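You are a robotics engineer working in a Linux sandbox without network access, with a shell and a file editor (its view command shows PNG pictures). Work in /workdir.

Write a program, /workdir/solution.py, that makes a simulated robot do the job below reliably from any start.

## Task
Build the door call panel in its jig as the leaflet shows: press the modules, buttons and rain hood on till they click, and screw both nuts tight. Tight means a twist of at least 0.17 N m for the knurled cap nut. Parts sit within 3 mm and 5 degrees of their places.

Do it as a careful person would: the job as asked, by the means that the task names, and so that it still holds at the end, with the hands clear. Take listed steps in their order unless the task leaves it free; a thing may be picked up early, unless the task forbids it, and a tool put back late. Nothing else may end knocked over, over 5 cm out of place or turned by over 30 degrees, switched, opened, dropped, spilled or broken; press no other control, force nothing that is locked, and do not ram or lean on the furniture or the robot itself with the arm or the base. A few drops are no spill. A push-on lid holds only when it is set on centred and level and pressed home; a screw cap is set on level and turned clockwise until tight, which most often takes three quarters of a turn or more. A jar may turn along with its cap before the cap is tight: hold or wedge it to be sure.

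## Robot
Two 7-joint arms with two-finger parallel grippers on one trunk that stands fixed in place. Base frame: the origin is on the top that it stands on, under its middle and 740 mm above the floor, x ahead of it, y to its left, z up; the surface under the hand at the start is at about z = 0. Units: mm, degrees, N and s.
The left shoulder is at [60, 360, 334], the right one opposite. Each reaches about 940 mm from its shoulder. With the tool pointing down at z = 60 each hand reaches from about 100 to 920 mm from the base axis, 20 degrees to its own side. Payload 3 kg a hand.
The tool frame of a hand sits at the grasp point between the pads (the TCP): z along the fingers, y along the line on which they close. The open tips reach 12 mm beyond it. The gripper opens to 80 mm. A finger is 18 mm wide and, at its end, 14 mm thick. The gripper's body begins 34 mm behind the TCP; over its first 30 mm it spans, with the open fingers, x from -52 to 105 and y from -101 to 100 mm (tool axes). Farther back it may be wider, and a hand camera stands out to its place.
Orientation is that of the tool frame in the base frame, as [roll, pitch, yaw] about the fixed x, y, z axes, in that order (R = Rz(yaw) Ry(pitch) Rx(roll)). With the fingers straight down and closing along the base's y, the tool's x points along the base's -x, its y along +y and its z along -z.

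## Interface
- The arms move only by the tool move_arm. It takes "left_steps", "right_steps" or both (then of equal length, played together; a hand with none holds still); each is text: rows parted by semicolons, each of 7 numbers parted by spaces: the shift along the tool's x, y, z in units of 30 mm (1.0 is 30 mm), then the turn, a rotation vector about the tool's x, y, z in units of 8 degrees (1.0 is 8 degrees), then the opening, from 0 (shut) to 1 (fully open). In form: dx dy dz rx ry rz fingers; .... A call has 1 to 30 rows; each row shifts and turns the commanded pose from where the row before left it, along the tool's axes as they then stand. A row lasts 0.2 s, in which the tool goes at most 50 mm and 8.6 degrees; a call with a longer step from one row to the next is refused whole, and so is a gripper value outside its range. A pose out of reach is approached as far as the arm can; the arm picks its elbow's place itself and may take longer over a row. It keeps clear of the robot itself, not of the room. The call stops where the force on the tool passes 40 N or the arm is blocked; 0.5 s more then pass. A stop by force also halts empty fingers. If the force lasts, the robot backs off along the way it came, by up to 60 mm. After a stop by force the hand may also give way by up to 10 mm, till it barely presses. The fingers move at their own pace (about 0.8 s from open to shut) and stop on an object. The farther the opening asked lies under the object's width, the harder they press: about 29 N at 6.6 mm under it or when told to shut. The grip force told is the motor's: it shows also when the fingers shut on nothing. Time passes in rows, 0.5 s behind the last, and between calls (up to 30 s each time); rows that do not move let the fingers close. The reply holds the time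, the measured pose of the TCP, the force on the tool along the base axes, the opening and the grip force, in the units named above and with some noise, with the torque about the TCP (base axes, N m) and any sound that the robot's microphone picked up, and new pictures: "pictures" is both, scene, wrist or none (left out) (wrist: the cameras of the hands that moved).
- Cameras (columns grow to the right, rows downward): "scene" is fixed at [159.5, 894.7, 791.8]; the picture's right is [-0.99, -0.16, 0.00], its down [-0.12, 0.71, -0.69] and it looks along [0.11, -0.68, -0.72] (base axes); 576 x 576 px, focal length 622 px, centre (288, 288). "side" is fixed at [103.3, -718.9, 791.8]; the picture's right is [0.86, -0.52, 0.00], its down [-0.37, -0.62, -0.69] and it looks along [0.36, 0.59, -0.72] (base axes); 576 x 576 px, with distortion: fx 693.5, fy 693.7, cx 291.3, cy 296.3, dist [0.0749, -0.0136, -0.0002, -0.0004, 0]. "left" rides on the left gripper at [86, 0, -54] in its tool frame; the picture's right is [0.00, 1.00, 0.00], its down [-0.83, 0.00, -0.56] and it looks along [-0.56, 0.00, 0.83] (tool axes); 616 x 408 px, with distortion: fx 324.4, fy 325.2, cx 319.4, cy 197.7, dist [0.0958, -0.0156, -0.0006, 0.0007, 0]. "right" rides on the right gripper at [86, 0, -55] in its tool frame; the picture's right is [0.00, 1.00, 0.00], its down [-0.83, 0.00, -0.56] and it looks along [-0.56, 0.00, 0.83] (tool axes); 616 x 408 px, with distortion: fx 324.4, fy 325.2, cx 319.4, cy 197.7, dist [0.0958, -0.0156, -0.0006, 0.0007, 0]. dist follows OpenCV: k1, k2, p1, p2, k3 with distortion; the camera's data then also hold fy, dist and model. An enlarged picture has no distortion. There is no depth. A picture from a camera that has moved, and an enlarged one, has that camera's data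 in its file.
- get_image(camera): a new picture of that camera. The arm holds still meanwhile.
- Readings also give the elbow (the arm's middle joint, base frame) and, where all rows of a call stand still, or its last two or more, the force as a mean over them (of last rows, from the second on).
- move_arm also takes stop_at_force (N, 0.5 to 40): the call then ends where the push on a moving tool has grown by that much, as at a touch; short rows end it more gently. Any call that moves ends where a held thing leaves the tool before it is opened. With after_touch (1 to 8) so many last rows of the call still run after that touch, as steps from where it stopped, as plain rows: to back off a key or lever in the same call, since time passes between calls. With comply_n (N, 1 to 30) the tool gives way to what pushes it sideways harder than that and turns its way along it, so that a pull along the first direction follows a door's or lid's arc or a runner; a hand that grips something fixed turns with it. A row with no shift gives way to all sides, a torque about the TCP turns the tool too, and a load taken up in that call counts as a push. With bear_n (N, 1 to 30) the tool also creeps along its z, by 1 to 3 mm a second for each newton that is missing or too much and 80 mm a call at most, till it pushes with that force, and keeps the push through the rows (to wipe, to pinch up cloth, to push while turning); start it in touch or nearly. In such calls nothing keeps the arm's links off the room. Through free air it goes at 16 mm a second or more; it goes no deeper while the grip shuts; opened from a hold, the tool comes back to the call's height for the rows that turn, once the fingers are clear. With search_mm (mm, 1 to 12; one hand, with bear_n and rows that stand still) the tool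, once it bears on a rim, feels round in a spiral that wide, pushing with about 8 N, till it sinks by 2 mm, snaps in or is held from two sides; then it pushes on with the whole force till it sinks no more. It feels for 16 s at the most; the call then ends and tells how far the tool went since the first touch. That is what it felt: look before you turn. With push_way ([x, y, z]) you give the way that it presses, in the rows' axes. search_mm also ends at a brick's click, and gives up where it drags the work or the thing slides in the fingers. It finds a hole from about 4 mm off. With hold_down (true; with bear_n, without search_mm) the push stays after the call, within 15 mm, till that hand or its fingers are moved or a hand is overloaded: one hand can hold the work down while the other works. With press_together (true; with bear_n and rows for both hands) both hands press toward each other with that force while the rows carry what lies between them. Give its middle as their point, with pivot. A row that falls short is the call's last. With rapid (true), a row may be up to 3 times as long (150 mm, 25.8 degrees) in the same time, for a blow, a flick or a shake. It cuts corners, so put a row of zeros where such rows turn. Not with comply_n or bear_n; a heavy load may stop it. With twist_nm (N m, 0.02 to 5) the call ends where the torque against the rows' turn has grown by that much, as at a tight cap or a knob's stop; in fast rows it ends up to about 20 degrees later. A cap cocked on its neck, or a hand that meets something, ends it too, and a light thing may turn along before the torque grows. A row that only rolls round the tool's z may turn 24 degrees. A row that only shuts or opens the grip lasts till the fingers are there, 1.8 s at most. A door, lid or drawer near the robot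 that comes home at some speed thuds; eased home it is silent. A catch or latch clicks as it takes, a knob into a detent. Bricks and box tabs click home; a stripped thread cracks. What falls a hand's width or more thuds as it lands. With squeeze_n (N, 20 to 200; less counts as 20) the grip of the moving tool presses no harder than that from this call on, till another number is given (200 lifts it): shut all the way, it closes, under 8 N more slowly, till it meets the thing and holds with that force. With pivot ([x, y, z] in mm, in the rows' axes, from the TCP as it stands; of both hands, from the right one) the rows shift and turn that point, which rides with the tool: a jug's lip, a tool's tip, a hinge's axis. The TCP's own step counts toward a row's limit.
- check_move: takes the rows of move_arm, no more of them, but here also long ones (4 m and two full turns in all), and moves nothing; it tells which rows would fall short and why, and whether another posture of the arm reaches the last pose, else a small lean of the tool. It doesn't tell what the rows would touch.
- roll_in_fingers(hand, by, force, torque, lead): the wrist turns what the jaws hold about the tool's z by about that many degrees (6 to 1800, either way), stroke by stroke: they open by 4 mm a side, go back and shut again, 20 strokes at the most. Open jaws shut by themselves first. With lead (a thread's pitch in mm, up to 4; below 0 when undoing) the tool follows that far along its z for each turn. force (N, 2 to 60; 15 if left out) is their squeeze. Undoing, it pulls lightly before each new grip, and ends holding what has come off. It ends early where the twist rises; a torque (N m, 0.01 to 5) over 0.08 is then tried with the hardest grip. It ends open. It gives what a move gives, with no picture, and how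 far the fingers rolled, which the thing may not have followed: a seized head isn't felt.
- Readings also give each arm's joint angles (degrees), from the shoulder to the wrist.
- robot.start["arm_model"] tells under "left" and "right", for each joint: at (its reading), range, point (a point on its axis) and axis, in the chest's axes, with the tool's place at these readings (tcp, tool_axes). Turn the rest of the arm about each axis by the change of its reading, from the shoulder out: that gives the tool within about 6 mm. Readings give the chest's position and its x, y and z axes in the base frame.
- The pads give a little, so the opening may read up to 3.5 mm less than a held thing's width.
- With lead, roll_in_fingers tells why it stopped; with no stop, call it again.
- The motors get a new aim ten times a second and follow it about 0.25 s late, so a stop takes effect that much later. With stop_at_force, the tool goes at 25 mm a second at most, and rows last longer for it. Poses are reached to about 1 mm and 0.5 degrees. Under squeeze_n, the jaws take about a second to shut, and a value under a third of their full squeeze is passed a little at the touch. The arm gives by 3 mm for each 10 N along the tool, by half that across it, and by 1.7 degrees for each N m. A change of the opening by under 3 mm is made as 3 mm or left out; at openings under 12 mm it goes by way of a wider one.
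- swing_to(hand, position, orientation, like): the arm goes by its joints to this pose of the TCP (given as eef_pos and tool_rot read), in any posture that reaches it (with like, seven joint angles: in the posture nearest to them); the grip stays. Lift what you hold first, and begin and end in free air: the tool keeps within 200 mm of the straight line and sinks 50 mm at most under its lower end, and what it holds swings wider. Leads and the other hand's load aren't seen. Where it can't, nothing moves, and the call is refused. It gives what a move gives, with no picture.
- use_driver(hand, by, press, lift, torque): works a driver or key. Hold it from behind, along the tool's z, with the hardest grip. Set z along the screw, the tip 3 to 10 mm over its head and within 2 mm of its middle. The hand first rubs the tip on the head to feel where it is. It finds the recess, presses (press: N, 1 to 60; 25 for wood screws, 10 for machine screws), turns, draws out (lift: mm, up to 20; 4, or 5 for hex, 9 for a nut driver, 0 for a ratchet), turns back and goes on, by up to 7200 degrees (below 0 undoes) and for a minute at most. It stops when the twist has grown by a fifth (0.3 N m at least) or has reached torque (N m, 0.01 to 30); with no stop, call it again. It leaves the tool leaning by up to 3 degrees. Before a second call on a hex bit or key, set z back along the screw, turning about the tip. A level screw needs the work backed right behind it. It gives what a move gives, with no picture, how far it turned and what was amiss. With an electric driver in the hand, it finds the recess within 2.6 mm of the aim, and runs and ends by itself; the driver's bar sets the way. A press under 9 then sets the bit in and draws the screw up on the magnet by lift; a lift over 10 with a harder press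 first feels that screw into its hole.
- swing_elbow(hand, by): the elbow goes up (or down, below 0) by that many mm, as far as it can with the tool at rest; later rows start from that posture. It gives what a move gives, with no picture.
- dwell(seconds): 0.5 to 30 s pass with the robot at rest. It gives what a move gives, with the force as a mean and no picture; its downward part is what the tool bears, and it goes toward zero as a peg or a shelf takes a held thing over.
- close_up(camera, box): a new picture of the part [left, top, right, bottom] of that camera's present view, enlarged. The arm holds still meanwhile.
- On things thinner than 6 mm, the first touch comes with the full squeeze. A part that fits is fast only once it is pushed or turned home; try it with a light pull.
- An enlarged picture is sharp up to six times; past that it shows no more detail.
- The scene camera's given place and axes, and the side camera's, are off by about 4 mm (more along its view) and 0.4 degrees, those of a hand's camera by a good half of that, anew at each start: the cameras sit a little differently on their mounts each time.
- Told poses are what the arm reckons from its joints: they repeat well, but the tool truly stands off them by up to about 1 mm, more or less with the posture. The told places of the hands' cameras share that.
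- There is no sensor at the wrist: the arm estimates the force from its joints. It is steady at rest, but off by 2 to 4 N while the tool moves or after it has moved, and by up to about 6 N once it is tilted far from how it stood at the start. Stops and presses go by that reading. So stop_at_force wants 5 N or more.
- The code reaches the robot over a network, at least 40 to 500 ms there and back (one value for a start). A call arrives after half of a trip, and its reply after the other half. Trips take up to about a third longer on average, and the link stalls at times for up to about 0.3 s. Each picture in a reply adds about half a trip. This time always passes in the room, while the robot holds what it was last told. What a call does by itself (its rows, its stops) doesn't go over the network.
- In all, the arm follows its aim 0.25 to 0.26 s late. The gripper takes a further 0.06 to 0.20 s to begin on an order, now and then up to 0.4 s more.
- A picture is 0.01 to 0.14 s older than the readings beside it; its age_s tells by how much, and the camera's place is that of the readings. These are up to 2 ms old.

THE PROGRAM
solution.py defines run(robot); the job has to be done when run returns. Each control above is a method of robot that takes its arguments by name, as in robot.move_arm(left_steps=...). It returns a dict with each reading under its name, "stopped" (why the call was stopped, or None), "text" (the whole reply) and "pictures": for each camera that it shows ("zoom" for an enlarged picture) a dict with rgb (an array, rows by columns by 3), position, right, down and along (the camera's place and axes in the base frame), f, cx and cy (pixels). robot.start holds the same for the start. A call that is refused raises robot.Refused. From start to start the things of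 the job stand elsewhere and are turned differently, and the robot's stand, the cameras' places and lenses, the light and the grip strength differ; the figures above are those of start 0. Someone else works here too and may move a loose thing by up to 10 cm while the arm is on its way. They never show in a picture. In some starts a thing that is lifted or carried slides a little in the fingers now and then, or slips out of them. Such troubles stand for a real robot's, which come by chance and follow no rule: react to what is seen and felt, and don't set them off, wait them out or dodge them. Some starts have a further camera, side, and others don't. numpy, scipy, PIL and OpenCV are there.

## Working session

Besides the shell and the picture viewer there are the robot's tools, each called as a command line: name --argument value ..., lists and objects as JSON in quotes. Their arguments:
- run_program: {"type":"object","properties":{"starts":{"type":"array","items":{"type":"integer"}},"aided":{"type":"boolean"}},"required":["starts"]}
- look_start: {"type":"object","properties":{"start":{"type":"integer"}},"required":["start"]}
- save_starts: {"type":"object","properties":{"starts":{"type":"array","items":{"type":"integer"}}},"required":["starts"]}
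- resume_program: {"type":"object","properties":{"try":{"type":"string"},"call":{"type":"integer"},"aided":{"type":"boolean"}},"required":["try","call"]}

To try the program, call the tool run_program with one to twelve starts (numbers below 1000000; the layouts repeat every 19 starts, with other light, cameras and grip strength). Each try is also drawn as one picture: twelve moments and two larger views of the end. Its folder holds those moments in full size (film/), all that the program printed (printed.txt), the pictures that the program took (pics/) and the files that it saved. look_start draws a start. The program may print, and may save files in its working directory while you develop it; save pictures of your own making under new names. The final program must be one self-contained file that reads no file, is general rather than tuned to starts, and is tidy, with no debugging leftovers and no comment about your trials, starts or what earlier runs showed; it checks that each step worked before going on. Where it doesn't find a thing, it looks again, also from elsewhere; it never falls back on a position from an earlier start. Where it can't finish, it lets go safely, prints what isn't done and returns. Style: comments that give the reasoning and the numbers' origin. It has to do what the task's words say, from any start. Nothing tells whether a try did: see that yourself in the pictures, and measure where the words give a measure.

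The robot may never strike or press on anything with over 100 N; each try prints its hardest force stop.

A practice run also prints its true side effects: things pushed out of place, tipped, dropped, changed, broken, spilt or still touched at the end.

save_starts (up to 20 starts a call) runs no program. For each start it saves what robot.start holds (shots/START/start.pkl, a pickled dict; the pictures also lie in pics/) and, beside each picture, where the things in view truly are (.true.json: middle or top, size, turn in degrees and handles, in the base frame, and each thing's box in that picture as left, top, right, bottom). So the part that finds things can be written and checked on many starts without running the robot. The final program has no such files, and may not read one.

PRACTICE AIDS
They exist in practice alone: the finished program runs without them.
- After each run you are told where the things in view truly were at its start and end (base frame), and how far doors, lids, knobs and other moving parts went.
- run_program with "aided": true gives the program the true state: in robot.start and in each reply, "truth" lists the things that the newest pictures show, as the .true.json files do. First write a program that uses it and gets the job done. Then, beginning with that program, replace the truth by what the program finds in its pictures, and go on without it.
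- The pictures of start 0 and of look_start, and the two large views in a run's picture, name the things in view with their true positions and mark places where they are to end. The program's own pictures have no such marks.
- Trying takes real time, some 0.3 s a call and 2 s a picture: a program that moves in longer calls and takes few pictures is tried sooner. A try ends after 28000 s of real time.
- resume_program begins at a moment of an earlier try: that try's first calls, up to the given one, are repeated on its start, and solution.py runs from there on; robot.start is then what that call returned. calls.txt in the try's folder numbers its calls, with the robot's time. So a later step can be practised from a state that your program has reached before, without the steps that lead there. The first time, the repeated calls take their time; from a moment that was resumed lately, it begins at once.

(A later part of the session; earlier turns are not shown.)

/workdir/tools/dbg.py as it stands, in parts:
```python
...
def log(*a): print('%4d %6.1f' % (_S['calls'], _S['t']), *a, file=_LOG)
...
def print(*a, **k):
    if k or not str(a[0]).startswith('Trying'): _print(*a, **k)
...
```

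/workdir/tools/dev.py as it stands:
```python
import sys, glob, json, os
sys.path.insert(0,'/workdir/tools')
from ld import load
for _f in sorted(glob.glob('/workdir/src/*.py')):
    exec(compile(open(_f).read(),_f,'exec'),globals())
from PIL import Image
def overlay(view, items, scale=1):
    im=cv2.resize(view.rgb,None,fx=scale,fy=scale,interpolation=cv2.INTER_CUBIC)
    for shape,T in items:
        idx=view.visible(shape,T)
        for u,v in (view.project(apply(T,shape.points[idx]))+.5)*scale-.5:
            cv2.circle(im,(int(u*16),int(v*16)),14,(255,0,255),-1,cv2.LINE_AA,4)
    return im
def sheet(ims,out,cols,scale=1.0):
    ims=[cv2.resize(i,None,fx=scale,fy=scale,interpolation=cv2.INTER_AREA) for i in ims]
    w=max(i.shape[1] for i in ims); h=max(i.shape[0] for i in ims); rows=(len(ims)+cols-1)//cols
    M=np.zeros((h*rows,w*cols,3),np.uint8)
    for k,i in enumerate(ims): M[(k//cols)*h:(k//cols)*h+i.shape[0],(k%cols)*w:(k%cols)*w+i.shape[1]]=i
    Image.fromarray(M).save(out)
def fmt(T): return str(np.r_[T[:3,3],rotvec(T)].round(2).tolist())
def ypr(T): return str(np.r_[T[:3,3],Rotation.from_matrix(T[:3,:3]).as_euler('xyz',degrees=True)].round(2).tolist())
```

```bash
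cd /workdir && ls | head -50 && ls runs 2>/dev/null | tail -15; cat tools/sm.sh tools/seg.sh tools/res.py tools/vw.py
```

```text
log.txt
pics
runs
shots
solution.py
src
src_old
start0
tools
view
043_start2008
044_start3010
045_start3010
046_start4009
046_start4011
046_start4012
046_start4013
046_start4014
046_start4016
046_start4017
046_start4018
046_start4019
046_start4022
046_start4024
046_start4026
#!/bin/sh
# sm.sh RUNPREFIX: one short summary per run
for d in /workdir/runs/$1*; do
  echo "== $(basename $d) L$(( ${d##*start} % 19 )) $(tail -1 $d/log.txt | tr -s ' ') plans $(grep -c PLAN $d/log.txt) high $(grep HIGH $d/log.txt | grep -vc nut) | $(tail -1 $d/printed.txt | cut -c1-80)"
  awk '/PLAN/{p=$4} /TROUBLE|passed its limit|heard: [^s]/{s=$0; gsub(/ +/," ",s); sub(/F \[.*STOP/,"",s); print "  ", substr(s,1,130)} /CHECK/{if($6>2.2) print "  ",$1,$4,"miss",$6}' $d/log.txt | head -${N:-14}
done
#!/bin/sh
# seg.sh RUN FROM TO [width]
awk -v a=$2 -v b=$3 '$1>=a && $1<=b {$2=""; print}' /workdir/runs/$1/log.txt | sed 's/  */ /g; s/stopped in row/row/; s/; the commanded pose is now the measured one//' | cut -c1-${4:-160}; echo
"""res.py RUN:CALL[:lose] ...: build solution.py to go on from the states saved at those calls (chosen by the robot's time)."""
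import sys, base64, subprocess, re, pickle
table = {}
for arg in sys.argv[1:]:
    run, call, *more = arg.split(':'); call = int(call)
    lines = [l.split() for l in open('/workdir/runs/%s/log.txt' % run)]
    t = next(float(l[1]) for l in lines if int(l[0]) == call and l[2] == 'PLAN')
    refused = sum(1 for l in lines if int(l[0]) <= call and l[2] == 'REFUSED')
    st = pickle.load(open('/workdir/runs/%s/state_%04d.pkl' % (run, call), 'rb'))
    table[t] = call, base64.b64encode(pickle.dumps(st)).decode(), more
    rows = [l for l in open('/workdir/runs/%s/calls.txt' % run) if re.match(r'\s*(%d|%d)\b' % (call - refused, call - refused + 1), l)]
    print(run, 'time', t, 'resume at', call - refused, [r[:50] for r in rows])
open('/tmp/res_tail.py', 'w').write('''
_TABLE = %r
def _explore(self):
    t = min(_TABLE, key=lambda t: abs(t - self.arms[0].reply['time']))
    _S['calls'], b, more = _TABLE[t]
    _restore(self, pickle.loads(base64.b64decode(b)))
    part = next(p for p in self.parts if not p.fitted)
    if 'lose' in more: part.lose()
    if 'one' in more:
        fit = Job.fit
        def once(job, p, move):
            fit(job, p, move)
            if p is part: raise Done
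        Job.fit = once
class Done(Exception): pass
Job.explore = _explore
_run2 = run
def run(robot):
    try: _run2(robot)
    except Done: log('END (one)')
''' % table)
subprocess.run(['/workdir/tools/mk2.sh', 'tools/dbg.py', '/tmp/res_tail.py'])
from dev import *
import pickle
def view_of(path):
    d=pickle.load(open('/workdir/runs/'+path,'rb'))
    v=View(dict(rgb=cv2.imdecode(d['rgb'],1),f=d['f'],cx=d['centre'][0]+.5,cy=d['centre'][1]+.5),d['pose'],d['mat']); v.robot=d['robot']
    return v,d
def views(run,call):
    out=[]
    for f in sorted(glob.glob('/workdir/runs/%s/v%04d_round*'%(run,call))):
        v,d=view_of(run+'/'+os.path.basename(f))
        v.blockers=[(fingers_shape(80),d['tool'])]
        room=Room([]); room.known=lambda w,d=d:[(SHAPES[k],T) for k,T in d['known']]
        v.raw=v.paints
        v.paints=v.paints*(1-0.6*room.expected(v,None)[...,None]); out.append(v)
    return out,d
def insp(vs,sh,middle):
    found=[]
    for rest in sh.rests:
      for lean in (5,20,50):
        for s0,g in tumble_search(vs,sh,rest,lean,middle[None],3):
            T,s=settle(sh,g,vs,*aslant(sh,g,2.5))
            p=np.mean([paint_scores(v,paint_template(sh),T[None]) for v in vs])
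            found.append([0,p,s,T,g,sum(len(v.visible(sh,T)) for v in vs)])
    most=max(e[5] for e in found)
    for e in found: e[0]=e[1]**.5*(.2+e[2]*(e[5]/most)**.2)
    return sorted(map(tuple,found),key=lambda e:-e[0])
```

```bash
cd /workdir && python3 - <<'E'
import glob,re,collections,numpy as np
D=collections.defaultdict(list)
for d in sorted(glob.glob('runs/046*')):
    seen=set()
    for l in open(d+'/log.txt'):
        m=re.match(r'\s*(\d+)\s+\S+\s+fit (\w+) (\w+) sup (\S+) by \[(.*?)\]',l)
        if m and (m[1],m[2]) not in seen:
            seen.add((m[1],m[2])); D[m[2],m[3]].append(float(m[4]))
for k in sorted(D):
    v=np.array(D[k]); print(k,len(v),np.percentile(v,[0,5,25,50,100]).round(2))
E
```

```text
('chart_mat', 'leaflet') 12 [0.74 0.74 0.79 0.86 0.93]
('check_seat', 'backplate') 12 [0.61 0.62 0.67 0.7  0.77]
('check_seat', 'board') 13 [0.62 0.66 0.69 0.74 0.78]
('check_seat', 'camera') 6 [0.68 0.68 0.7  0.72 0.77]
('check_seat', 'fascia') 12 [0.75 0.76 0.77 0.78 0.81]
('check_seat', 'hood') 52 [0.72 0.73 0.76 0.78 0.87]
('check_seat', 'nut') 25 [0.11 0.55 0.62 0.65 0.75]
('fit_mount', 'panel') 24 [0.88 0.9  0.92 0.93 0.95]
('reach', 'backplate') 12 [0.62 0.65 0.69 0.7  0.79]
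('reach', 'blue') 29 [0.59 0.61 0.71 0.77 0.82]
('reach', 'board') 24 [0.69 0.7  0.73 0.78 0.85]
('reach', 'camera') 27 [0.7  0.75 0.79 0.82 0.91]
('reach', 'fascia') 13 [0.82 0.82 0.85 0.86 0.91]
('reach', 'green') 33 [0.62 0.63 0.7  0.77 0.87]
('reach', 'hood') 66 [0.45 0.72 0.76 0.78 0.89]
('reach', 'nut') 36 [0.26 0.59 0.63 0.66 0.83]
('reach', 'reader') 12 [0.71 0.72 0.74 0.76 0.79]
('reach', 'red') 35 [0.03 0.62 0.72 0.78 0.88]
('reach', 'speaker') 25 [0.7  0.73 0.76 0.79 0.96]
('reach', 'yellow') 30 [0.6  0.65 0.73 0.77 0.81]
('view_load', 'backplate') 29 [0.78 0.8  0.82 0.85 0.91]
('view_load', 'blue') 49 [0.52 0.61 0.68 0.7  0.88]
('view_load', 'board') 56 [0.57 0.6  0.66 0.7  0.81]
('view_load', 'camera') 48 [0.6  0.64 0.68 0.72 0.88]
('view_load', 'fascia') 25 [0.67 0.68 0.71 0.74 0.83]
('view_load', 'green') 52 [0.47 0.53 0.66 0.68 0.89]
('view_load', 'hood') 28 [0.05 0.18 0.63 0.7  0.87]
('view_load', 'nut') 58 [0.51 0.59 0.63 0.67 0.86]
('view_load', 'reader') 25 [0.56 0.62 0.7  0.71 0.81]
('view_load', 'red') 50 [0.51 0.59 0.66 0.7  0.89]
('view_load', 'speaker') 74 [0.23 0.32 0.4  0.67 0.88]
('view_load', 'yellow') 52 [0.46 0.52 0.67 0.69 0.89]
('view_seat', 'panel') 306 [0.48 0.57 0.64 0.68 0.91]
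```

```bash
cd /workdir && sed -n 60,314p src/20_shapes.py
```

```text
    def pinch(self, axis, x0, x1, y0, y1, z0, z1, offsets=(0,), cost=0.0):
        """A block that the jaws can close on along an axis, at its middle or so far beside it."""
        self.pinches.append((axis, np.array([[x0, y0, z0], [x1, y1, z1]]), offsets, cost))

    def finish(self, spacing):
        """Sample the lines and the faces, and keep each solid as its planes for ray casting."""
        points, tangents, owners = [], [], []
        for i, (a, b) in enumerate(self.lines):
            n = max(1, round(norm(b - a) / spacing))
            points += list(a + np.outer((np.arange(n) + 0.5) / n, b - a))
            tangents += [(b - a) / norm(b - a)] * n
            owners += [i] * n
        self.points, self.tangents, self.owners = map(np.array, (points, tangents, owners))
        hulls = [ConvexHull(corners) for _, corners in self.solids]
        self.planes = [np.unique(hull.equations.round(6), axis=0) for hull in hulls]
        self.corners = np.vstack([corners for _, corners in self.solids])
        self.bounds = np.column_stack([self.corners.min(0), self.corners.max(0)])[None]
        self.middle, self.size = self.bounds[0].mean(1), np.ptp(self.corners, axis=0)
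        self.is_long = self.size[0] > 200

        rng, rows = np.random.default_rng(0), []
        for (paint, corners), hull in zip(self.solids, hulls):
            faces = corners[hull.simplices]
            areas = np.linalg.norm(np.cross(*(faces[:, 1:] - faces[:, :1]).swapaxes(0, 1)), axis=1) / 2
            i = np.searchsorted(areas.cumsum(), np.arange(0, hull.area - 1e-6, 3 * spacing ** 2))
            spots = (rng.dirichlet([1, 1, 1], len(i))[..., None] * faces[i]).sum(1)
            rows.append(np.c_[spots, hull.equations[i, :3], [list(PAINTS).index(paint)] * len(i)])
        rows = rng.permutation(np.vstack(rows))      # so that any first few are a fair sample
        for planes in self.planes:
            outside = rows[:, :3] + 0.2 * rows[:, 3:6]
            rows = rows[(outside @ planes[:, :3].T + planes[:, 3]).max(1) > 0]
        self.skin, self.normals, self.paints = rows[:, :3], rows[:, 3:6], rows[:, 6].astype(int)
        self.bulk = np.vstack([self.skin, self.corners, self.points])
        return self

    def rests(self):
        """The ways to lie on the table, upright first, each with the middle over the origin."""
        rests = []
        for R in (np.eye(4), turn(y=90), turn(y=-90), turn(x=90), turn(x=-90), turn(x=180)):
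            if not any(np.allclose((R @ S)[2], T[2] * [1, 1, 1, 0])
                       for S in self.symmetries for T in rests):
                x, y, _ = apply(R, self.middle)
                rests.append(shift(-x, -y, -apply(R, self.corners)[:, 2].min()) @ R)
        return [T for T in rests if T[2, 3] < 100]      # a long part does not stand on its end

    def hides(self, eye, points):
        """Which points a solid covers, seen from the eye (both in the shape's own frame)."""
        hidden = np.zeros(len(points), bool)
        for planes in self.planes:
            # The solids are shrunk a little, so that none hides its own edges.
            height = planes[:, :3] @ eye + planes[:, 3] + 0.08
            rate = (points - eye) @ planes[:, :3].T
            t = -height / np.where(np.abs(rate) < 1e-9, 1e-9, rate)
            enter = np.where(rate < -1e-9, t, 0).max(1)
            hidden |= enter < np.where(rate >= -1e-9, t, 1).min(1).clip(max=1)
        return hidden


def joined(items):
    """One shape for the edges of several (shape, pose) that move together."""
    s = Shape()
    s.points = np.vstack([apply(T, shape.points) for shape, T in items])
    s.tangents = np.vstack([shape.tangents @ T[:3, :3].T for shape, T in items])
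    s.planes = [planes @ inverse(T) for shape, T in items for planes in shape.planes]
    s.middle = s.points.mean(0)
    return s


# Per module: its place along the panel, its length, its colour, and the length of its header.
MODULES = {
    'camera': (-98.5, 30, 'black', 12),
    'speaker': (-60.5, 36, 'grey', 16),
    'red': (-8.5, 18, 'red', 20),
    'yellow': (13.5, 18, 'yellow', 20),
    'green': (35.5, 18, 'green', 20),
    'blue': (57.5, 18, 'blue', 20),
    'reader': (92.5, 40, 'white', 22),
}
STUD_X = 129.5
BLOCK_X = -29.5


def jig_shape():
    s = Shape()
    s.box('cream', -170, 170, -42, 42, 0, 10, 1.6, edges='')
    for a in (-1, 1):
        s.line((-168, 42 * a, 8.4), (168, 42 * a, 8.4))
        s.line((170 * a, -40, 8.4), (170 * a, 40, 8.4))
        profile = [(0, 10), (0, 15), (3, 18), (8, 18), (8, 10)]     # a stop, with its lead-in
        ends = [[((142.8 + d) * a, y, z) for d, z in profile] for y in (-18, 18)]
        s.solid('cream' if a > 0 else 'orange', ends[0] + ends[1])
        s.loop([ends[0][2], ends[0][3], ends[1][3], ends[1][2]])
        if a < 0:
            s.loop(rectangle(-142.8, -150.8, -18, 18, 10))
            s.line(ends[0][1], ends[1][1])
        for b in (-1, 1):
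            ends = [[(x * a, (24.8 + d) * b, z) for d, z in profile] for x in (80, 115.2)]
            s.solid('cream', ends[0] + ends[1])
            s.line(ends[0][2], ends[0][3], ends[1][3], ends[1][2])
            s.line(ends[0][1], ends[1][1])
            s.loop(circle(160 * a, 32 * b, 4.4, 10.5, 8))
    s.loop(circle(84.5, 0, 3.8, 13.5, 12))
    return s.finish(2.0)


def backplate_shape():
    s = Shape()
    s.box('grey', -142, 142, -24, 24, 0, 4, edges='foot')
    for a in (-1, 1):
        s.box('grey' if a > 0 else 'orange', 121 * a, 142 * a, -24, 24, 4, 16, edges='top')
        profile = [(0, 4), (0, 14.8), (1.2, 16), (3, 16), (3, 4)]     # a wall, with its lead-in
        s.solid('grey', [(x, (21 + d) * a, z) for d, z in profile for x in (-121, 121)])
        s.solid('grey', [((118 + d) * a, y, z) for d, z in profile for y in (-21, 21)])
        s.box('grey', -118, 118, 17 * a, 21 * a, 4, 10, edges='')
        for y, z in ((24, 16), (17, 10), (17, 4)):
            s.line((-118, y * a, z), (118, y * a, z))
        s.peg('grey', STUD_X * a, 0, 3, 16, 43)
        s.loop(circle(STUD_X * a, 0, 2, 43, 8))
    s.loop(rectangle(-119.2, 119.2, -22.2, 22.2, 16))
    s.loop(rectangle(-118, 118, -21, 21, 14.8))
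    s.loop(circle(84.5, 0, 6, 4))
    s.line((BLOCK_X - 3, 21, 15), (BLOCK_X - 3, 17.7, 15), (BLOCK_X + 3, 17.7, 15),
           (BLOCK_X + 3, 21, 15))
    s.pinch('y', -142, 142, -24, 24, 0, 16, (0, -20, 20, -40, 40, -60, 60))
    return s.finish(2.0)


def board_shape():
    s = Shape()
    s.box('pcb', -117.5, 117.5, -20.5, 20.5, 0, 1.6, edges='')
    for z in (0, 1.6):
        s.line((BLOCK_X + 4, 17, z), (BLOCK_X + 4, 20.5, z), (117.5, 20.5, z), (117.5, -20.5, z),
               (-117.5, -20.5, z), (-117.5, 20.5, z), (BLOCK_X - 4, 20.5, z), (BLOCK_X - 4, 17, z))
    s.box('orange', BLOCK_X - 6, BLOCK_X + 6, -14, 14, 1.6, 16.6, edges='top foot sides')
    for x, _, colour, length in MODULES.values():
        s.box(colour, x - 3.5, x + 3.5, -length / 2, length / 2, 1.6, 7.1, 1.5, 'top foot')
    s.pinch('y', BLOCK_X - 6, BLOCK_X + 6, -14, 14, 1.6, 16.6)
    s.pinch('x', BLOCK_X - 6, BLOCK_X + 6, -14, 14, 1.6, 16.6, cost=1.0)
    return s.finish(2.0)


def fascia_shape():
    s = Shape()
    bars = [-118]
    for x, length, _, _ in MODULES.values():
        window = [x - length / 2 - 0.75, x + length / 2 + 0.75]
        s.loop(rectangle(*window, -15.75, 15.75, 19.5))
        bars += window
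    for x0, x1 in zip(bars[::2], bars[1::2] + [118]):
        s.box('steel', x0, x1, -15.75, 15.75, 17, 19.5, edges='')
    for a in (-1, 1):
        s.box('steel', -142, 142, 21.5 * a, 24 * a, 0, 17, edges='')
        s.box('steel', -118, 118, 15.75 * a, 24 * a, 17, 19.5, edges='')
        s.box('steel', 118 * a, 142 * a, -24, 24, 0, 19.5, edges='top')
        s.line((-118, 24 * a, 19.5), (118, 24 * a, 19.5))
        s.line((-142, 24 * a, 17), (142, 24 * a, 17))
        s.loop(circle(STUD_X * a, 0, 3.6, 19.5, 16))
    s.pinch('y', -142, 142, -24, 24, 0, 19.5, (0, -20, 20, -40, 40, -60, 60))
    return s.finish(2.0)


def module_shape(name):
    _, length, colour, _ = MODULES[name]
    s, a = Shape(), length / 2
    s.symmetries.append(turn(z=180))
    s.box('black', -a, a, -15, 15, 0, 6, edges='top foot sides')
    s.box('pcb', -a, a, -15, 15, 6, 7.6, edges='top')
    s.box(colour, -a, a, -15, 15, 7.6, 25, 1.5)
    if name == 'camera':
        for r in (9, 11.5):
            s.loop(circle(0, 0, r, 25.5, 24))
    elif name == 'speaker':
        for i in range(-3, 4):
            half = 10.5 - abs(i)
            s.loop(rectangle(4.2 * i - 0.9, 4.2 * i + 0.9, -half, half, 25))
    elif name == 'reader':
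        for r in (3, 4, 6.5, 7.5, 10.2, 11.2):
            s.loop(circle(0, 0, r, 25, 24))
    else:
        s.loop(circle(0, 0, 6.2, 25.3))
        for b in (-1, 1):
            s.loop(rectangle(-5.5, 5.5, 9.5 * b, 11.3 * b, 25))
        s.loop(rectangle(-4.8, 4.8, -11.3, 11.3, 0))
    s.pinch('y', -a, a, -15, 15, 0, 23.5, (0, -a / 3, a / 3))
    s.pinch('x', -a, a, -15, 15, 0, 23.5, (0, -7, 7, -13, 13), cost=0.3)
    s.pinch('z', -a, a, -14, 14, 0, 25, (0, -5, 5), cost=0.6)
    return s.finish(1.2)


def nut_shape():
    s = Shape()
    s.symmetries = [turn(z=a) for a in range(0, 360, 30)]
    s.solid('brass', circle(0, 0, 11.5, 0) + circle(0, 0, 11.5, 11.5) + circle(0, 0, 10, 13))
    for r, z in ((4.1, 0), (10.9, 0), (11.6, 0), (11.6, 11.5), (10, 13)):
        s.loop(circle(0, 0, r, z, 30))
    s.pinch('y', -5, 5, -11.3, 11.3, 0, 12, (0, -4, 4))
    return s.finish(1.2)


def hood_shape():
    s = Shape()
    s.box('black', -27.5, -24.5, -27.5, 27.5, 0, 33, edges='')
    for z in (0, 33):
        s.line((-24.5, -24.5, z), (-24.5, 24.5, z))
        s.line((-27.5, -27.5, z), (-27.5, 27.5, z))
    for a in (-1, 1):
        profile = [(-27.5, 0), (27.5, 0), (27.5, 18), (2.5, 33), (-27.5, 33)]
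        s.solid('black', [(x, y * a, z) for x, z in profile for y in (24.5, 27.5)])
        s.loop([(x, 27.5 * a, z) for x, z in profile])
        s.line(*[(max(x, -24.5), 24.5 * a, z) for x, z in profile])
        s.box('black', -24.5, 25.5, 20.5 * a, 24.5 * a, 9, 12, edges='')
        for z in (9, 12):
            s.line((-24.5, 20.5 * a, z), (25.5, 20.5 * a, z), (25.5, 24.5 * a, z))
        for z in (0, 18):
            s.line((27.5, 24.5 * a, z), (27.5, 27.5 * a, z))
        s.pinch('y', -20, 6, 26 * a - 1.5, 26 * a + 1.5, 12, 33, (0, -7, 7), cost=2.5)
    s.pinch('y', -27.5, 14, -27.5, 27.5, 0, 33, (0, -10, 10))
    s.pinch('x', -27.5, -24.5, -20, 20, 12, 33, (0, -8, 8), cost=2.0)
    return s.finish(1.5)


def leaflet_shape():
    """A sheet that leans back at 60 degrees on its base plate; it faces -y."""
    s = Shape()
    ends = [[(x, 56.5, 265), (x, -96.5, 1), (x, 96.5, 1)] for x in (-210, 210)]
    s.solid('paper', ends[0] + ends[1])
    s.line(*ends[0])
    s.line(*ends[1])
    s.line(ends[0][1], ends[1][1])
    return s.finish(6.0)


def fingers_shape(gap):
    """The two fingers in the tool frame, with the straight edges of their black pads."""
    s = Shape()
    for side in (-1, 1):
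        def at(x, y, z):
            return x, side * (gap / 2 + y), z
        s.solid('black', [at(x, y, z) for x in (-7.6, 9) for y in (0, 14.3) for z in (-6, 9.5)])
        s.solid('white', [at(x, y, z) for x in (-10, 10) for y, z in (
            (8.5, -6.1), (16, -6.1), (16, -34), (27, -34))])
        s.line(at(9, 9.45, 8), at(9, 9.45, -4.5))
        s.line(at(9, 14.3, 8), at(9, 14.3, -4.5))
        s.line(at(9, 1.5, 9.5), at(9, 13.5, 9.5))
        s.line(at(-7.6, 1.5, -6), at(-7.6, 7, -6))
        s.line(at(-5, 8, -6), at(7, 8, -6))
    return s.finish(1.0)


SHAPES = {'jig': jig_shape(), 'backplate': backplate_shape(), 'board': board_shape(),
          'fascia': fascia_shape(), 'nut': nut_shape(), 'hood': hood_shape(),
          'leaflet': leaflet_shape(),
          **{name: module_shape(name) for name in MODULES}}
```

```bash
cd /workdir && grep -n "PLAN board\|PLAN camera" runs/046_start4018/log.txt | head; a=$(grep "PLAN board" runs/046_start4018/log.txt | head -1 | awk '{print $1}'); b=$(grep "PLAN camera" runs/046_start4018/log.txt | head -1 | awk '{print $1}'); tools/seg.sh 046_start4018 $a $b 150 | grep -v "^[0-9]* touch\|^[0-9]* rise" | head -70
```

```text
44: 100  144.6 PLAN board cpu 16 right cost 4.2 w 12 lean -15/-15 G -29.5 -4.1 24.3 -180.0 15.0 -90.0 -> seat
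72: 162  252.6 PLAN board cpu 17 right cost 5.2 w 12 lean -15/-15 G -29.5 -4.1 24.3 -180.0 15.0 -90.0 -> seat
91: 216  334.7 PLAN board cpu 18 right cost 5.8 w 12 lean 15/15 G -29.5 -4.1 24.3 180.0 -15.0 90.0 -> seat
103: 260  391.9 PLAN camera cpu 20 right cost 4.4 w 30 lean 30/30 G 6.8 0.0 23.5 180.0 -30.0 180.0 -> seat
121: 320  487.6 PLAN camera cpu 22 right cost 2.3 w 30 lean -15/-15 G -2.6 0.0 21.6 180.0 15.0 180.0 -> seat
100 fit view_seat panel sup 0.89 by [-0.04 -1.04 -0.39 -0.03 0.00 0.11] 254.9 149.9 -0.4 -0.0 -0.0 -89.8
100 fit check_seat backplate sup 0.77 by [0.33 1.14 -0.36 0.10 0.01 -0.08] 255.3 151.1 9.2 -0.0 0.1 -89.9
100 fit check_seat backplate sup 0.79 by [0.34 3.12 -5.46 -0.33 -0.09 -0.08] 255.3 153.0 9.1 0.1 -0.4 -89.9
100 CHECK backplate miss 1.3 [-1.14 0.33 -0.36 -0.01 0.10 -0.08]
100 PLAN board cpu 16 right cost 4.2 w 12 lean -15/-15 G -29.5 -4.1 24.3 -180.0 15.0 -90.0 -> seat
105 fit view_seat panel sup 0.69 by [0.11 0.03 -0.69 -0.00 0.01 -0.06] 255.4 151.1 9.3 -0.0 -0.0 -89.9
110 fit reach board sup 0.82 by [-2.33 -1.04 -0.43 -0.05 0.08 -0.23] 364.6 413.7 0.0 -0.0 0.1 3.8
114 grip r z 24.3 F [0.5, 0.8, 0.2] M [-0.11, 0.28, -0.02] o 11.0 30.8
120 fit view_load board sup 0.72 by [0.55 0.03 0.23 0.08 -0.03 -0.01]
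123 lower 4.96
125 fit view_load board sup 0.71 by [-0.30 0.37 0.26 -1.02 -0.02 0.07]
125 HIGH board mean [0.22 0.20 4.77] max 6.9
126 insert r z 44.0 F [1.3, -0.1, 3.0] M [0.11, 0.49, -0.13] o 11.0 30.9 STOP the right tool went since the first touch: [-0.6, -2.4, -3.8] row 4 (rig
128 fit view_load board sup 0.64 by [-5.45 -0.19 0.27 1.01 -1.05 -0.07]
128 HIGH board mean [4.86 -2.53 0.32] max 0.7
131 fit view_load board sup 0.74 by [5.52 -0.01 -1.15 -0.17 1.12 -0.13]
134 lower 5.90
136 fit view_load board sup 0.69 by [0.32 -0.61 -0.26 -0.12 -0.59 0.12]
136 HIGH board mean [-0.43 0.07 5.98] max 6.8
137 insert r z 43.5 F [1.1, 0.6, 1.7] M [-0.08, 0.06, -0.01] o 11.0 30.3 STOP the right tool went since the first touch: [0.2, -0.6, -5.2] row 4 (righ
139 fit view_load board sup 0.63 by [-5.45 0.07 1.41 -0.97 -1.08 0.44]
139 HIGH board mean [5.11 -0.13 0.42] max 0.8
142 fit view_load board sup 0.70 by [5.37 0.15 -1.10 -0.12 1.08 -0.25]
145 lower 5.19
147 fit view_load board sup 0.69 by [-0.16 -0.04 0.42 -0.57 -0.20 0.11]
147 HIGH board mean [0.27 -0.14 4.78] max 6.1
148 insert r z 42.9 F [1.0, 1.3, 1.7] M [0.1, 0.28, -0.21] o 11.2 30.7 STOP the right tool went since the first touch: [-0.4, -2.3, -3.5] row 4 (right
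150 fit view_load board sup 0.60 by [-5.04 -0.30 0.40 0.84 -0.44 0.48]
150 HIGH board mean [4.96 -2.42 0.36] max 0.8
151 TROUBLE the board does not go onto its seat
157 fit view_load board sup 0.70 by [5.37 0.00 -1.55 -0.07 1.12 -0.28]
160 lower 0.10
162 PLAN board cpu 17 right cost 5.2 w 12 lean -15/-15 G -29.5 -4.1 24.3 -180.0 15.0 -90.0 -> seat
168 fit view_seat panel sup 0.66 by [-0.22 -1.14 -0.55 -0.01 0.01 0.06] 255.1 150.0 9.4 -0.0 -0.0 -89.9
173 fit reach board sup 0.83 by [-0.43 0.86 0.26 -0.05 0.04 0.14] 364.2 414.5 0.3 -0.1 0.1 4.0
177 grip r z 25.4 F [1.0, 0.7, 1.5] M [-0.17, 0.25, -0.08] o 10.9 31.3
183 fit view_load board sup 0.73 by [0.57 0.09 0.88 -0.14 0.07 -0.20]
186 lower 0.37
188 fit view_load board sup 0.67 by [-5.59 0.04 1.57 0.01 -1.21 0.02]
188 HIGH board mean [5.40 -0.08 0.29] max 0.7
191 fit view_load board sup 0.72 by [5.39 0.16 -1.17 -0.12 1.17 -0.23]
194 lower 0.37
196 fit view_load board sup 0.65 by [-5.32 0.03 1.43 0.05 -0.91 -0.01]
196 HIGH board mean [5.49 0.25 0.36] max 0.7
199 fit view_load board sup 0.71 by [5.09 0.26 -1.48 -0.14 0.94 0.02]
202 lower 0.43
204 fit view_load board sup 0.67 by [-5.23 0.12 1.43 -0.07 -0.87 0.09]
204 HIGH board mean [5.35 0.25 0.44] max 0.8
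205 TROUBLE the board does not go onto its seat
211 fit view_load board sup 0.69 by [5.50 0.21 -1.06 -0.12 0.92 -0.14]
214 lower -0.46
216 PLAN board cpu 18 right cost 5.8 w 12 lean 15/15 G -29.5 -4.1 24.3 180.0 -15.0 90.0 -> seat
222 fit view_seat panel sup 0.79 by [0.77 0.13 -0.25 -0.01 0.00 -0.03] 255.9 150.1 9.8 -0.0 -0.0 -89.9
234 fit reach board sup 0.78 by [-0.00 1.35 0.46 0.01 -0.05 -0.14] 364.1 415.9 0.7 -0.0 0.0 3.8
238 grip r z 25.0 F [1.1, 1.3, 0.5] M [-0.28, 0.3, -0.08] o 11.0 30.9
251 fit view_load board sup 0.79 by [-0.03 -0.01 -0.19 -0.11 0.73 -0.25]
254 lower 0.07
256 fit view_load board sup 0.62 by [-0.30 0.08 0.05 -0.23 1.19 -0.37]
256 down board mean [-0.43 0.11 -0.02] max 1.2
260 fit view_seat panel sup 0.79 by [0.06 -0.35 0.22 -0.02 0.01 -0.08] 256.0 149.8 10.2 -0.0 -0.0 -90.0
260 fit check_seat board sup 0.78 by [0.07 0.18 0.12 -0.15 -0.34 0.03] 256.0 149.9 20.9 0.3 -0.2 -89.9
260 fit check_seat board sup 0.77 by [0.11 0.15 -4.81 -0.11 -0.68 0.02] 256.1 149.9 21.0 0.7 -0.1 -89.9
260 CHECK board miss 0.6 [-0.18 0.07 0.12 0.33 -0.16 0.03]
260 PLAN camera cpu 20 right cost 4.4 w 30 lean 30/30 G 6.8 0.0 23.5 180.0 -30.0 180.0 -> seat
```

```bash
cd /workdir && grep -n "PLAN nut" runs/046_start4019/log.txt | head; a=$(grep "PLAN nut" runs/046_start4019/log.txt | head -1 | awk '{print $1}'); b=$(grep "PLAN hood" runs/046_start4019/log.txt | head -1 | awk '{print $1}'); tools/seg.sh 046_start4019 $a $b 150 | grep -v "^[0-9]* touch\|^[0-9]* rise" | awk '/stroke/{n++; if(n>3 && !/aim 5[89]/) next} /PLAN/{n=0} {print}' | head -60; echo; for d in runs/046*; do awk '/PLAN nut/{f=1} f&&/stroke/{printf "%s ", $4; f=0} END{print ""}' $d/log.txt; done
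```

```text
174: 630 1075.8 PLAN nut cpu 52 right cost 5.7 w 23 lean -15/-15 G 1.6 2.7 17.8 180.0 15.0 60.0 -> seat
188: 695 1186.4 PLAN nut cpu 75 left cost 12.4 w 23 lean 45/-30 G -7.8 0.0 13.8 180.0 45.0 180.0 -> 430.0 140.0 0.0 0.0 0.0 -150.0
193: 717 1245.5 PLAN nut cpu 86 right cost 6.0 w 23 lean -15/-15 G 1.6 2.7 17.8 180.0 15.0 60.0 -> seat
198: 768 1343.8 PLAN nut cpu 99 right cost 5.9 w 23 lean -15/-15 G -3.2 0.0 17.8 180.0 15.0 180.0 -> seat
228: 920 1648.1 PLAN nut cpu 103 right cost 3.6 w 23 lean 15/15 G 1.6 2.7 17.8 -180.0 -15.0 -120.0 -> seat
630 fit view_seat panel sup 0.72 by [0.21 -0.14 0.60 0.01 0.00 0.15] 256.5 198.1 10.6 -0.0 0.0 -89.8
630 fit check_seat fascia sup 0.79 by [0.40 0.49 0.01 -0.00 0.06 -0.15] 256.9 198.6 26.6 -0.1 0.0 -89.9
630 fit check_seat fascia sup 0.79 by [0.41 0.51 -5.01 0.01 0.10 -0.15] 256.9 198.6 26.6 -0.1 0.0 -89.9
630 CHECK fascia miss 1.0 [-0.49 0.40 0.01 -0.06 -0.00 -0.15]
630 PLAN nut cpu 52 right cost 5.7 w 23 lean -15/-15 G 1.6 2.7 17.8 180.0 15.0 60.0 -> seat
637 fit view_seat panel sup 0.67 by [0.67 0.57 0.66 -0.01 -0.00 -0.26] 257.1 198.7 10.7 0.0 -0.0 -90.1
643 fit reach nut sup 0.70 by [0.50 1.23 -0.11 -0.00 0.00 -0.02] 197.8 -92.3 -0.1 -0.0 0.0 -5.0
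647 grip r z 17.7 F [-0.3, -1.2, -1.2] M [0.15, -0.22, 0.14] o 22.2 33.3
655 fit view_load nut sup 0.72 by [-1.96 0.03 0.81 -0.10 -0.45 0.04]
658 lower 6.46
660 fit view_load nut sup 0.72 by [-0.44 0.05 0.30 -0.08 -0.24 0.02]
660 HIGH nut mean [0.23 0.29 6.29] max 6.4
661 stroke 112 z 70.7 aim 70.7 nut 52.5 F [-0.5, -1.3, -0.8] o 22.2
671 fit view_seat panel sup 0.60 by [-0.12 -0.15 0.21 -0.01 -0.00 0.08] 257.0 198.5 10.2 0.0 -0.0 -90.0
671 fit check_seat nut sup 0.11 by [0.47 -0.32 -0.40 -4.27 3.17 -0.05] 257.4 327.7 45.3 -5.3 0.6 -30.1
671 fit check_seat nut sup 0.20 by [-1.33 2.90 1.79 25.65 4.63 0.03] 255.6 330.9 52.5 20.5 16.5 -26.9
671 TROUBLE the nut does not show on its seat
695 identify 49 0.62 nut 335.1 287.0 11.5 2.5 90.0 27.1 | 0.27 hood
695 PLAN nut cpu 75 left cost 12.4 w 23 lean 45/-30 G -7.8 0.0 13.8 180.0 45.0 180.0 -> 430.0 140.0 0.0 0.0 0.0 -150.0
701 fit reach nut sup 0.67 by [-0.18 -1.45 0.06 -0.00 0.00 0.42] 334.9 285.6 11.6 169.8 90.0 -165.3
705 grip l z 19.2 F [1.2, 1.5, 1.2] M [-0.34, 0.08, -0.03] o 23.0 33.2
712 fit view_load nut sup 0.79 by [0.79 0.05 -0.93 -0.09 0.08 0.09]
715 lower -0.75
717 PLAN nut cpu 86 right cost 6.0 w 23 lean -15/-15 G 1.6 2.7 17.8 180.0 15.0 60.0 -> seat
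742 fit view_seat panel sup 0.60 by [0.12 0.61 0.70 -0.00 -0.00 -0.04] 257.1 199.1 10.7 0.0 -0.0 -90.0
747 fit reach nut sup 0.26 by [-4.51 -4.73 -0.07 0.00 0.00 -0.21] 425.5 135.3 -0.1 -0.0 -0.0 -150.2
747 TROUBLE the nut is not where it was
768 identify 49 0.79 nut 423.9 138.8 -0.1 0.0 0.0 12.4 | 0.30 hood
768 PLAN nut cpu 99 right cost 5.9 w 23 lean -15/-15 G -3.2 0.0 17.8 180.0 15.0 180.0 -> seat
788 fit view_seat panel sup 0.61 by [0.05 0.21 0.74 0.00 -0.00 0.04] 257.2 199.3 10.7 0.0 0.0 -90.0
793 fit reach nut sup 0.73 by [0.45 -1.50 -0.01 0.00 -0.00 0.52] 424.3 137.3 -0.1 0.0 0.0 12.9
797 grip r z 17.6 F [0.9, -1.9, 1.3] M [0.28, 0.12, 0.18] o 22.2 32.7
804 fit view_load nut sup 0.74 by [-1.77 -0.11 0.41 -0.20 -0.27 0.05]
807 lower 5.11
809 fit view_load nut sup 0.74 by [-1.25 -0.03 0.05 0.02 -0.65 -0.00]
809 HIGH nut mean [-1.16 -1.25 5.35] max 5.5
810 stroke 144 z 69.2 aim 69.2 nut 51.7 F [-0.5, -2.5, -1.5] o 22.2
817 stroke 144 z 69.2 aim 69.1 nut 51.3 F [-2.8, -0.7, 0.4] o 22.2
824 stroke 144 z 68.9 aim 68.7 nut 50.9 F [-2.0, 1.7, -1.0] o 22.2
909 screw r z 63.0 F [2.2, 1.5, -0.5] M [0.16, 0.28, 0.31] o 22.2 32.8 STOP row 18 (right hand): the torque grew by the amount asked
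916 screw r z 63.6 F [-0.4, 0.5, -1.3] M [-0.11, -0.04, -0.15] o 22.2 32.9 STOP row 3 (right hand): the torque grew by the amount asked
920 fit view_seat panel sup 0.68 by [0.35 0.09 0.13 -0.01 0.00 -0.01] 257.5 199.4 10.1 -0.0 -0.0 -90.0
920 fit check_seat nut sup 0.65 by [-1.26 0.12 0.04 -0.10 0.88 0.19] 256.2 329.0 45.7 -0.7 -0.5 -119.8
920 fit check_seat nut sup 0.62 by [-1.22 0.25 -4.82 0.19 0.96 1.52] 256.3 329.2 45.8 -0.9 -0.3 -118.5
920 CHECK nut miss 1.3 [-0.12 -1.26 0.04 -0.88 -0.10 0.19]
920 PLAN nut cpu 103 right cost 3.6 w 23 lean 15/15 G 1.6 2.7 17.8 -180.0 -15.0 -120.0 -> seat
926 fit view_seat panel sup 0.70 by [-0.51 -0.04 0.29 0.00 -0.00 0.11] 257.0 199.4 10.3 0.0 0.0 -89.9
930 fit reach nut sup 0.66 by [0.59 1.38 -0.06 -0.00 0.01 0.75] 300.7 -125.7 -0.1 0.0 0.0 45.4
934 grip r z 17.8 F [0.3, -1.2, -0.2] M [0.16, -0.08, 0.19] o 22.6 33.1
940 fit view_load nut sup 0.65 by [-0.04 -0.02 0.76 0.09 -0.27 0.03]
943 lower 6.39
945 fit view_load nut sup 0.66 by [-1.23 -0.18 0.32 0.03 0.23 0.02]
945 HIGH nut mean [-0.48 1.58 5.75] max 5.8
946 stroke 168 z 70.7 aim 70.7 nut 51.6 F [-1.5, 1.3, 0.2] o 22.6
953 stroke 168 z 68.9 aim 68.9 nut 51.1 F [-0.4, -1.2, 0.7] o 23.0
960 stroke 168 z 68.2 aim 68.5 nut 50.7 F [0.6, 0.0, -0.6] o 22.6
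1031 screw r z 61.7 F [-0.9, 0.3, 0.5] M [0.13, -0.11, 0.12] o 22.2 32.8 STOP row 6 (right hand): the torque grew by the amount asked
1038 screw r z 62.8 F [-0.5, -2.1, -1.0] M [0.38, -0.17, -0.12] o 22.2 33.0 STOP row 19 (right hand): the torque grew by the amount asked
1045 screw r z 63.6 F [2.3, 0.3, -0.6] M [0.23, 0.34, 0.13] o 22.2 32.6 STOP row 5 (right hand): the torque grew by the amount asked
1049 fit view_seat panel sup 0.65 by [-0.04 -0.17 0.35 -0.00 0.01 0.05] 257.0 199.2 10.3 -0.0 -0.0 -89.8

144 168 
152 168 
168 168 
112 152 
112 152 
112 160 
112 152 
168 152 
112 144 168 
88 168 
88 144 
112 168 
```

```bash
cd /workdir/runs/046_start4019 && awk '$1>=655 && $1<=672' calls.txt | cut -c1-220; ls | grep "o06[5-7]"; ls film | head -20
```

```text
655 1120.9 s move_arm
656 1124.8 s move_arm
657 1126.0 s dwell
658 1126.3 s close_up
659 1126.8 s check_move
660 1130.8 s move_arm
661 1132.5 s move_arm
662 1133.6 s move_arm
663 1133.9 s check_move
664 1138.3 s move_arm
665 1139.7 s move_arm
666 1140.8 s move_arm
667 1142.4 s move_arm
668 1143.7 s dwell
669 1144.0 s close_up
670 1146.4 s swing_to
671 1148.2 s swing_to
672 1150.2 s swing_to
o0655_view_load_nut.jpg
o0660_view_load_nut.jpg
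o0671_check_seat_nut.jpg
o0671_view_seat_panel.jpg
00_0s.png
01_52s.png
02_111s.png
03_180s.png
04_282s.png
05_434s.png
06_662s.png
07_817s.png
08_1007s.png
09_1238s.png
10_1604s.png
11_1969s.png
```

```bash
cd /workdir/runs/046_start4019 && python3 ../../tools/mont.py /tmp/m.png 2 1 o0655_view_load_nut.jpg o0660_view_load_nut.jpg o0671_view_seat_panel.jpg o0671_check_seat_nut.jpg; cat ../../tools/mont.py | head -20
```

```text
import sys, numpy as np
from PIL import Image
def mont(files, out, cols, scale=1.0):
    ims=[Image.open(f).convert('RGB') for f in files]
    ims=[i.resize((int(i.width*scale),int(i.height*scale)),Image.LANCZOS) for i in ims]
    w=max(i.width for i in ims); h=max(i.height for i in ims)
    rows=(len(ims)+cols-1)//cols
    M=Image.new('RGB',(w*cols,h*rows))
    for k,i in enumerate(ims): M.paste(i,((k%cols)*w,(k//cols)*h))
    M.save(out)
if __name__=='__main__':
    mont(sys.argv[4:],sys.argv[1],int(sys.argv[2]),float(sys.argv[3]))
```

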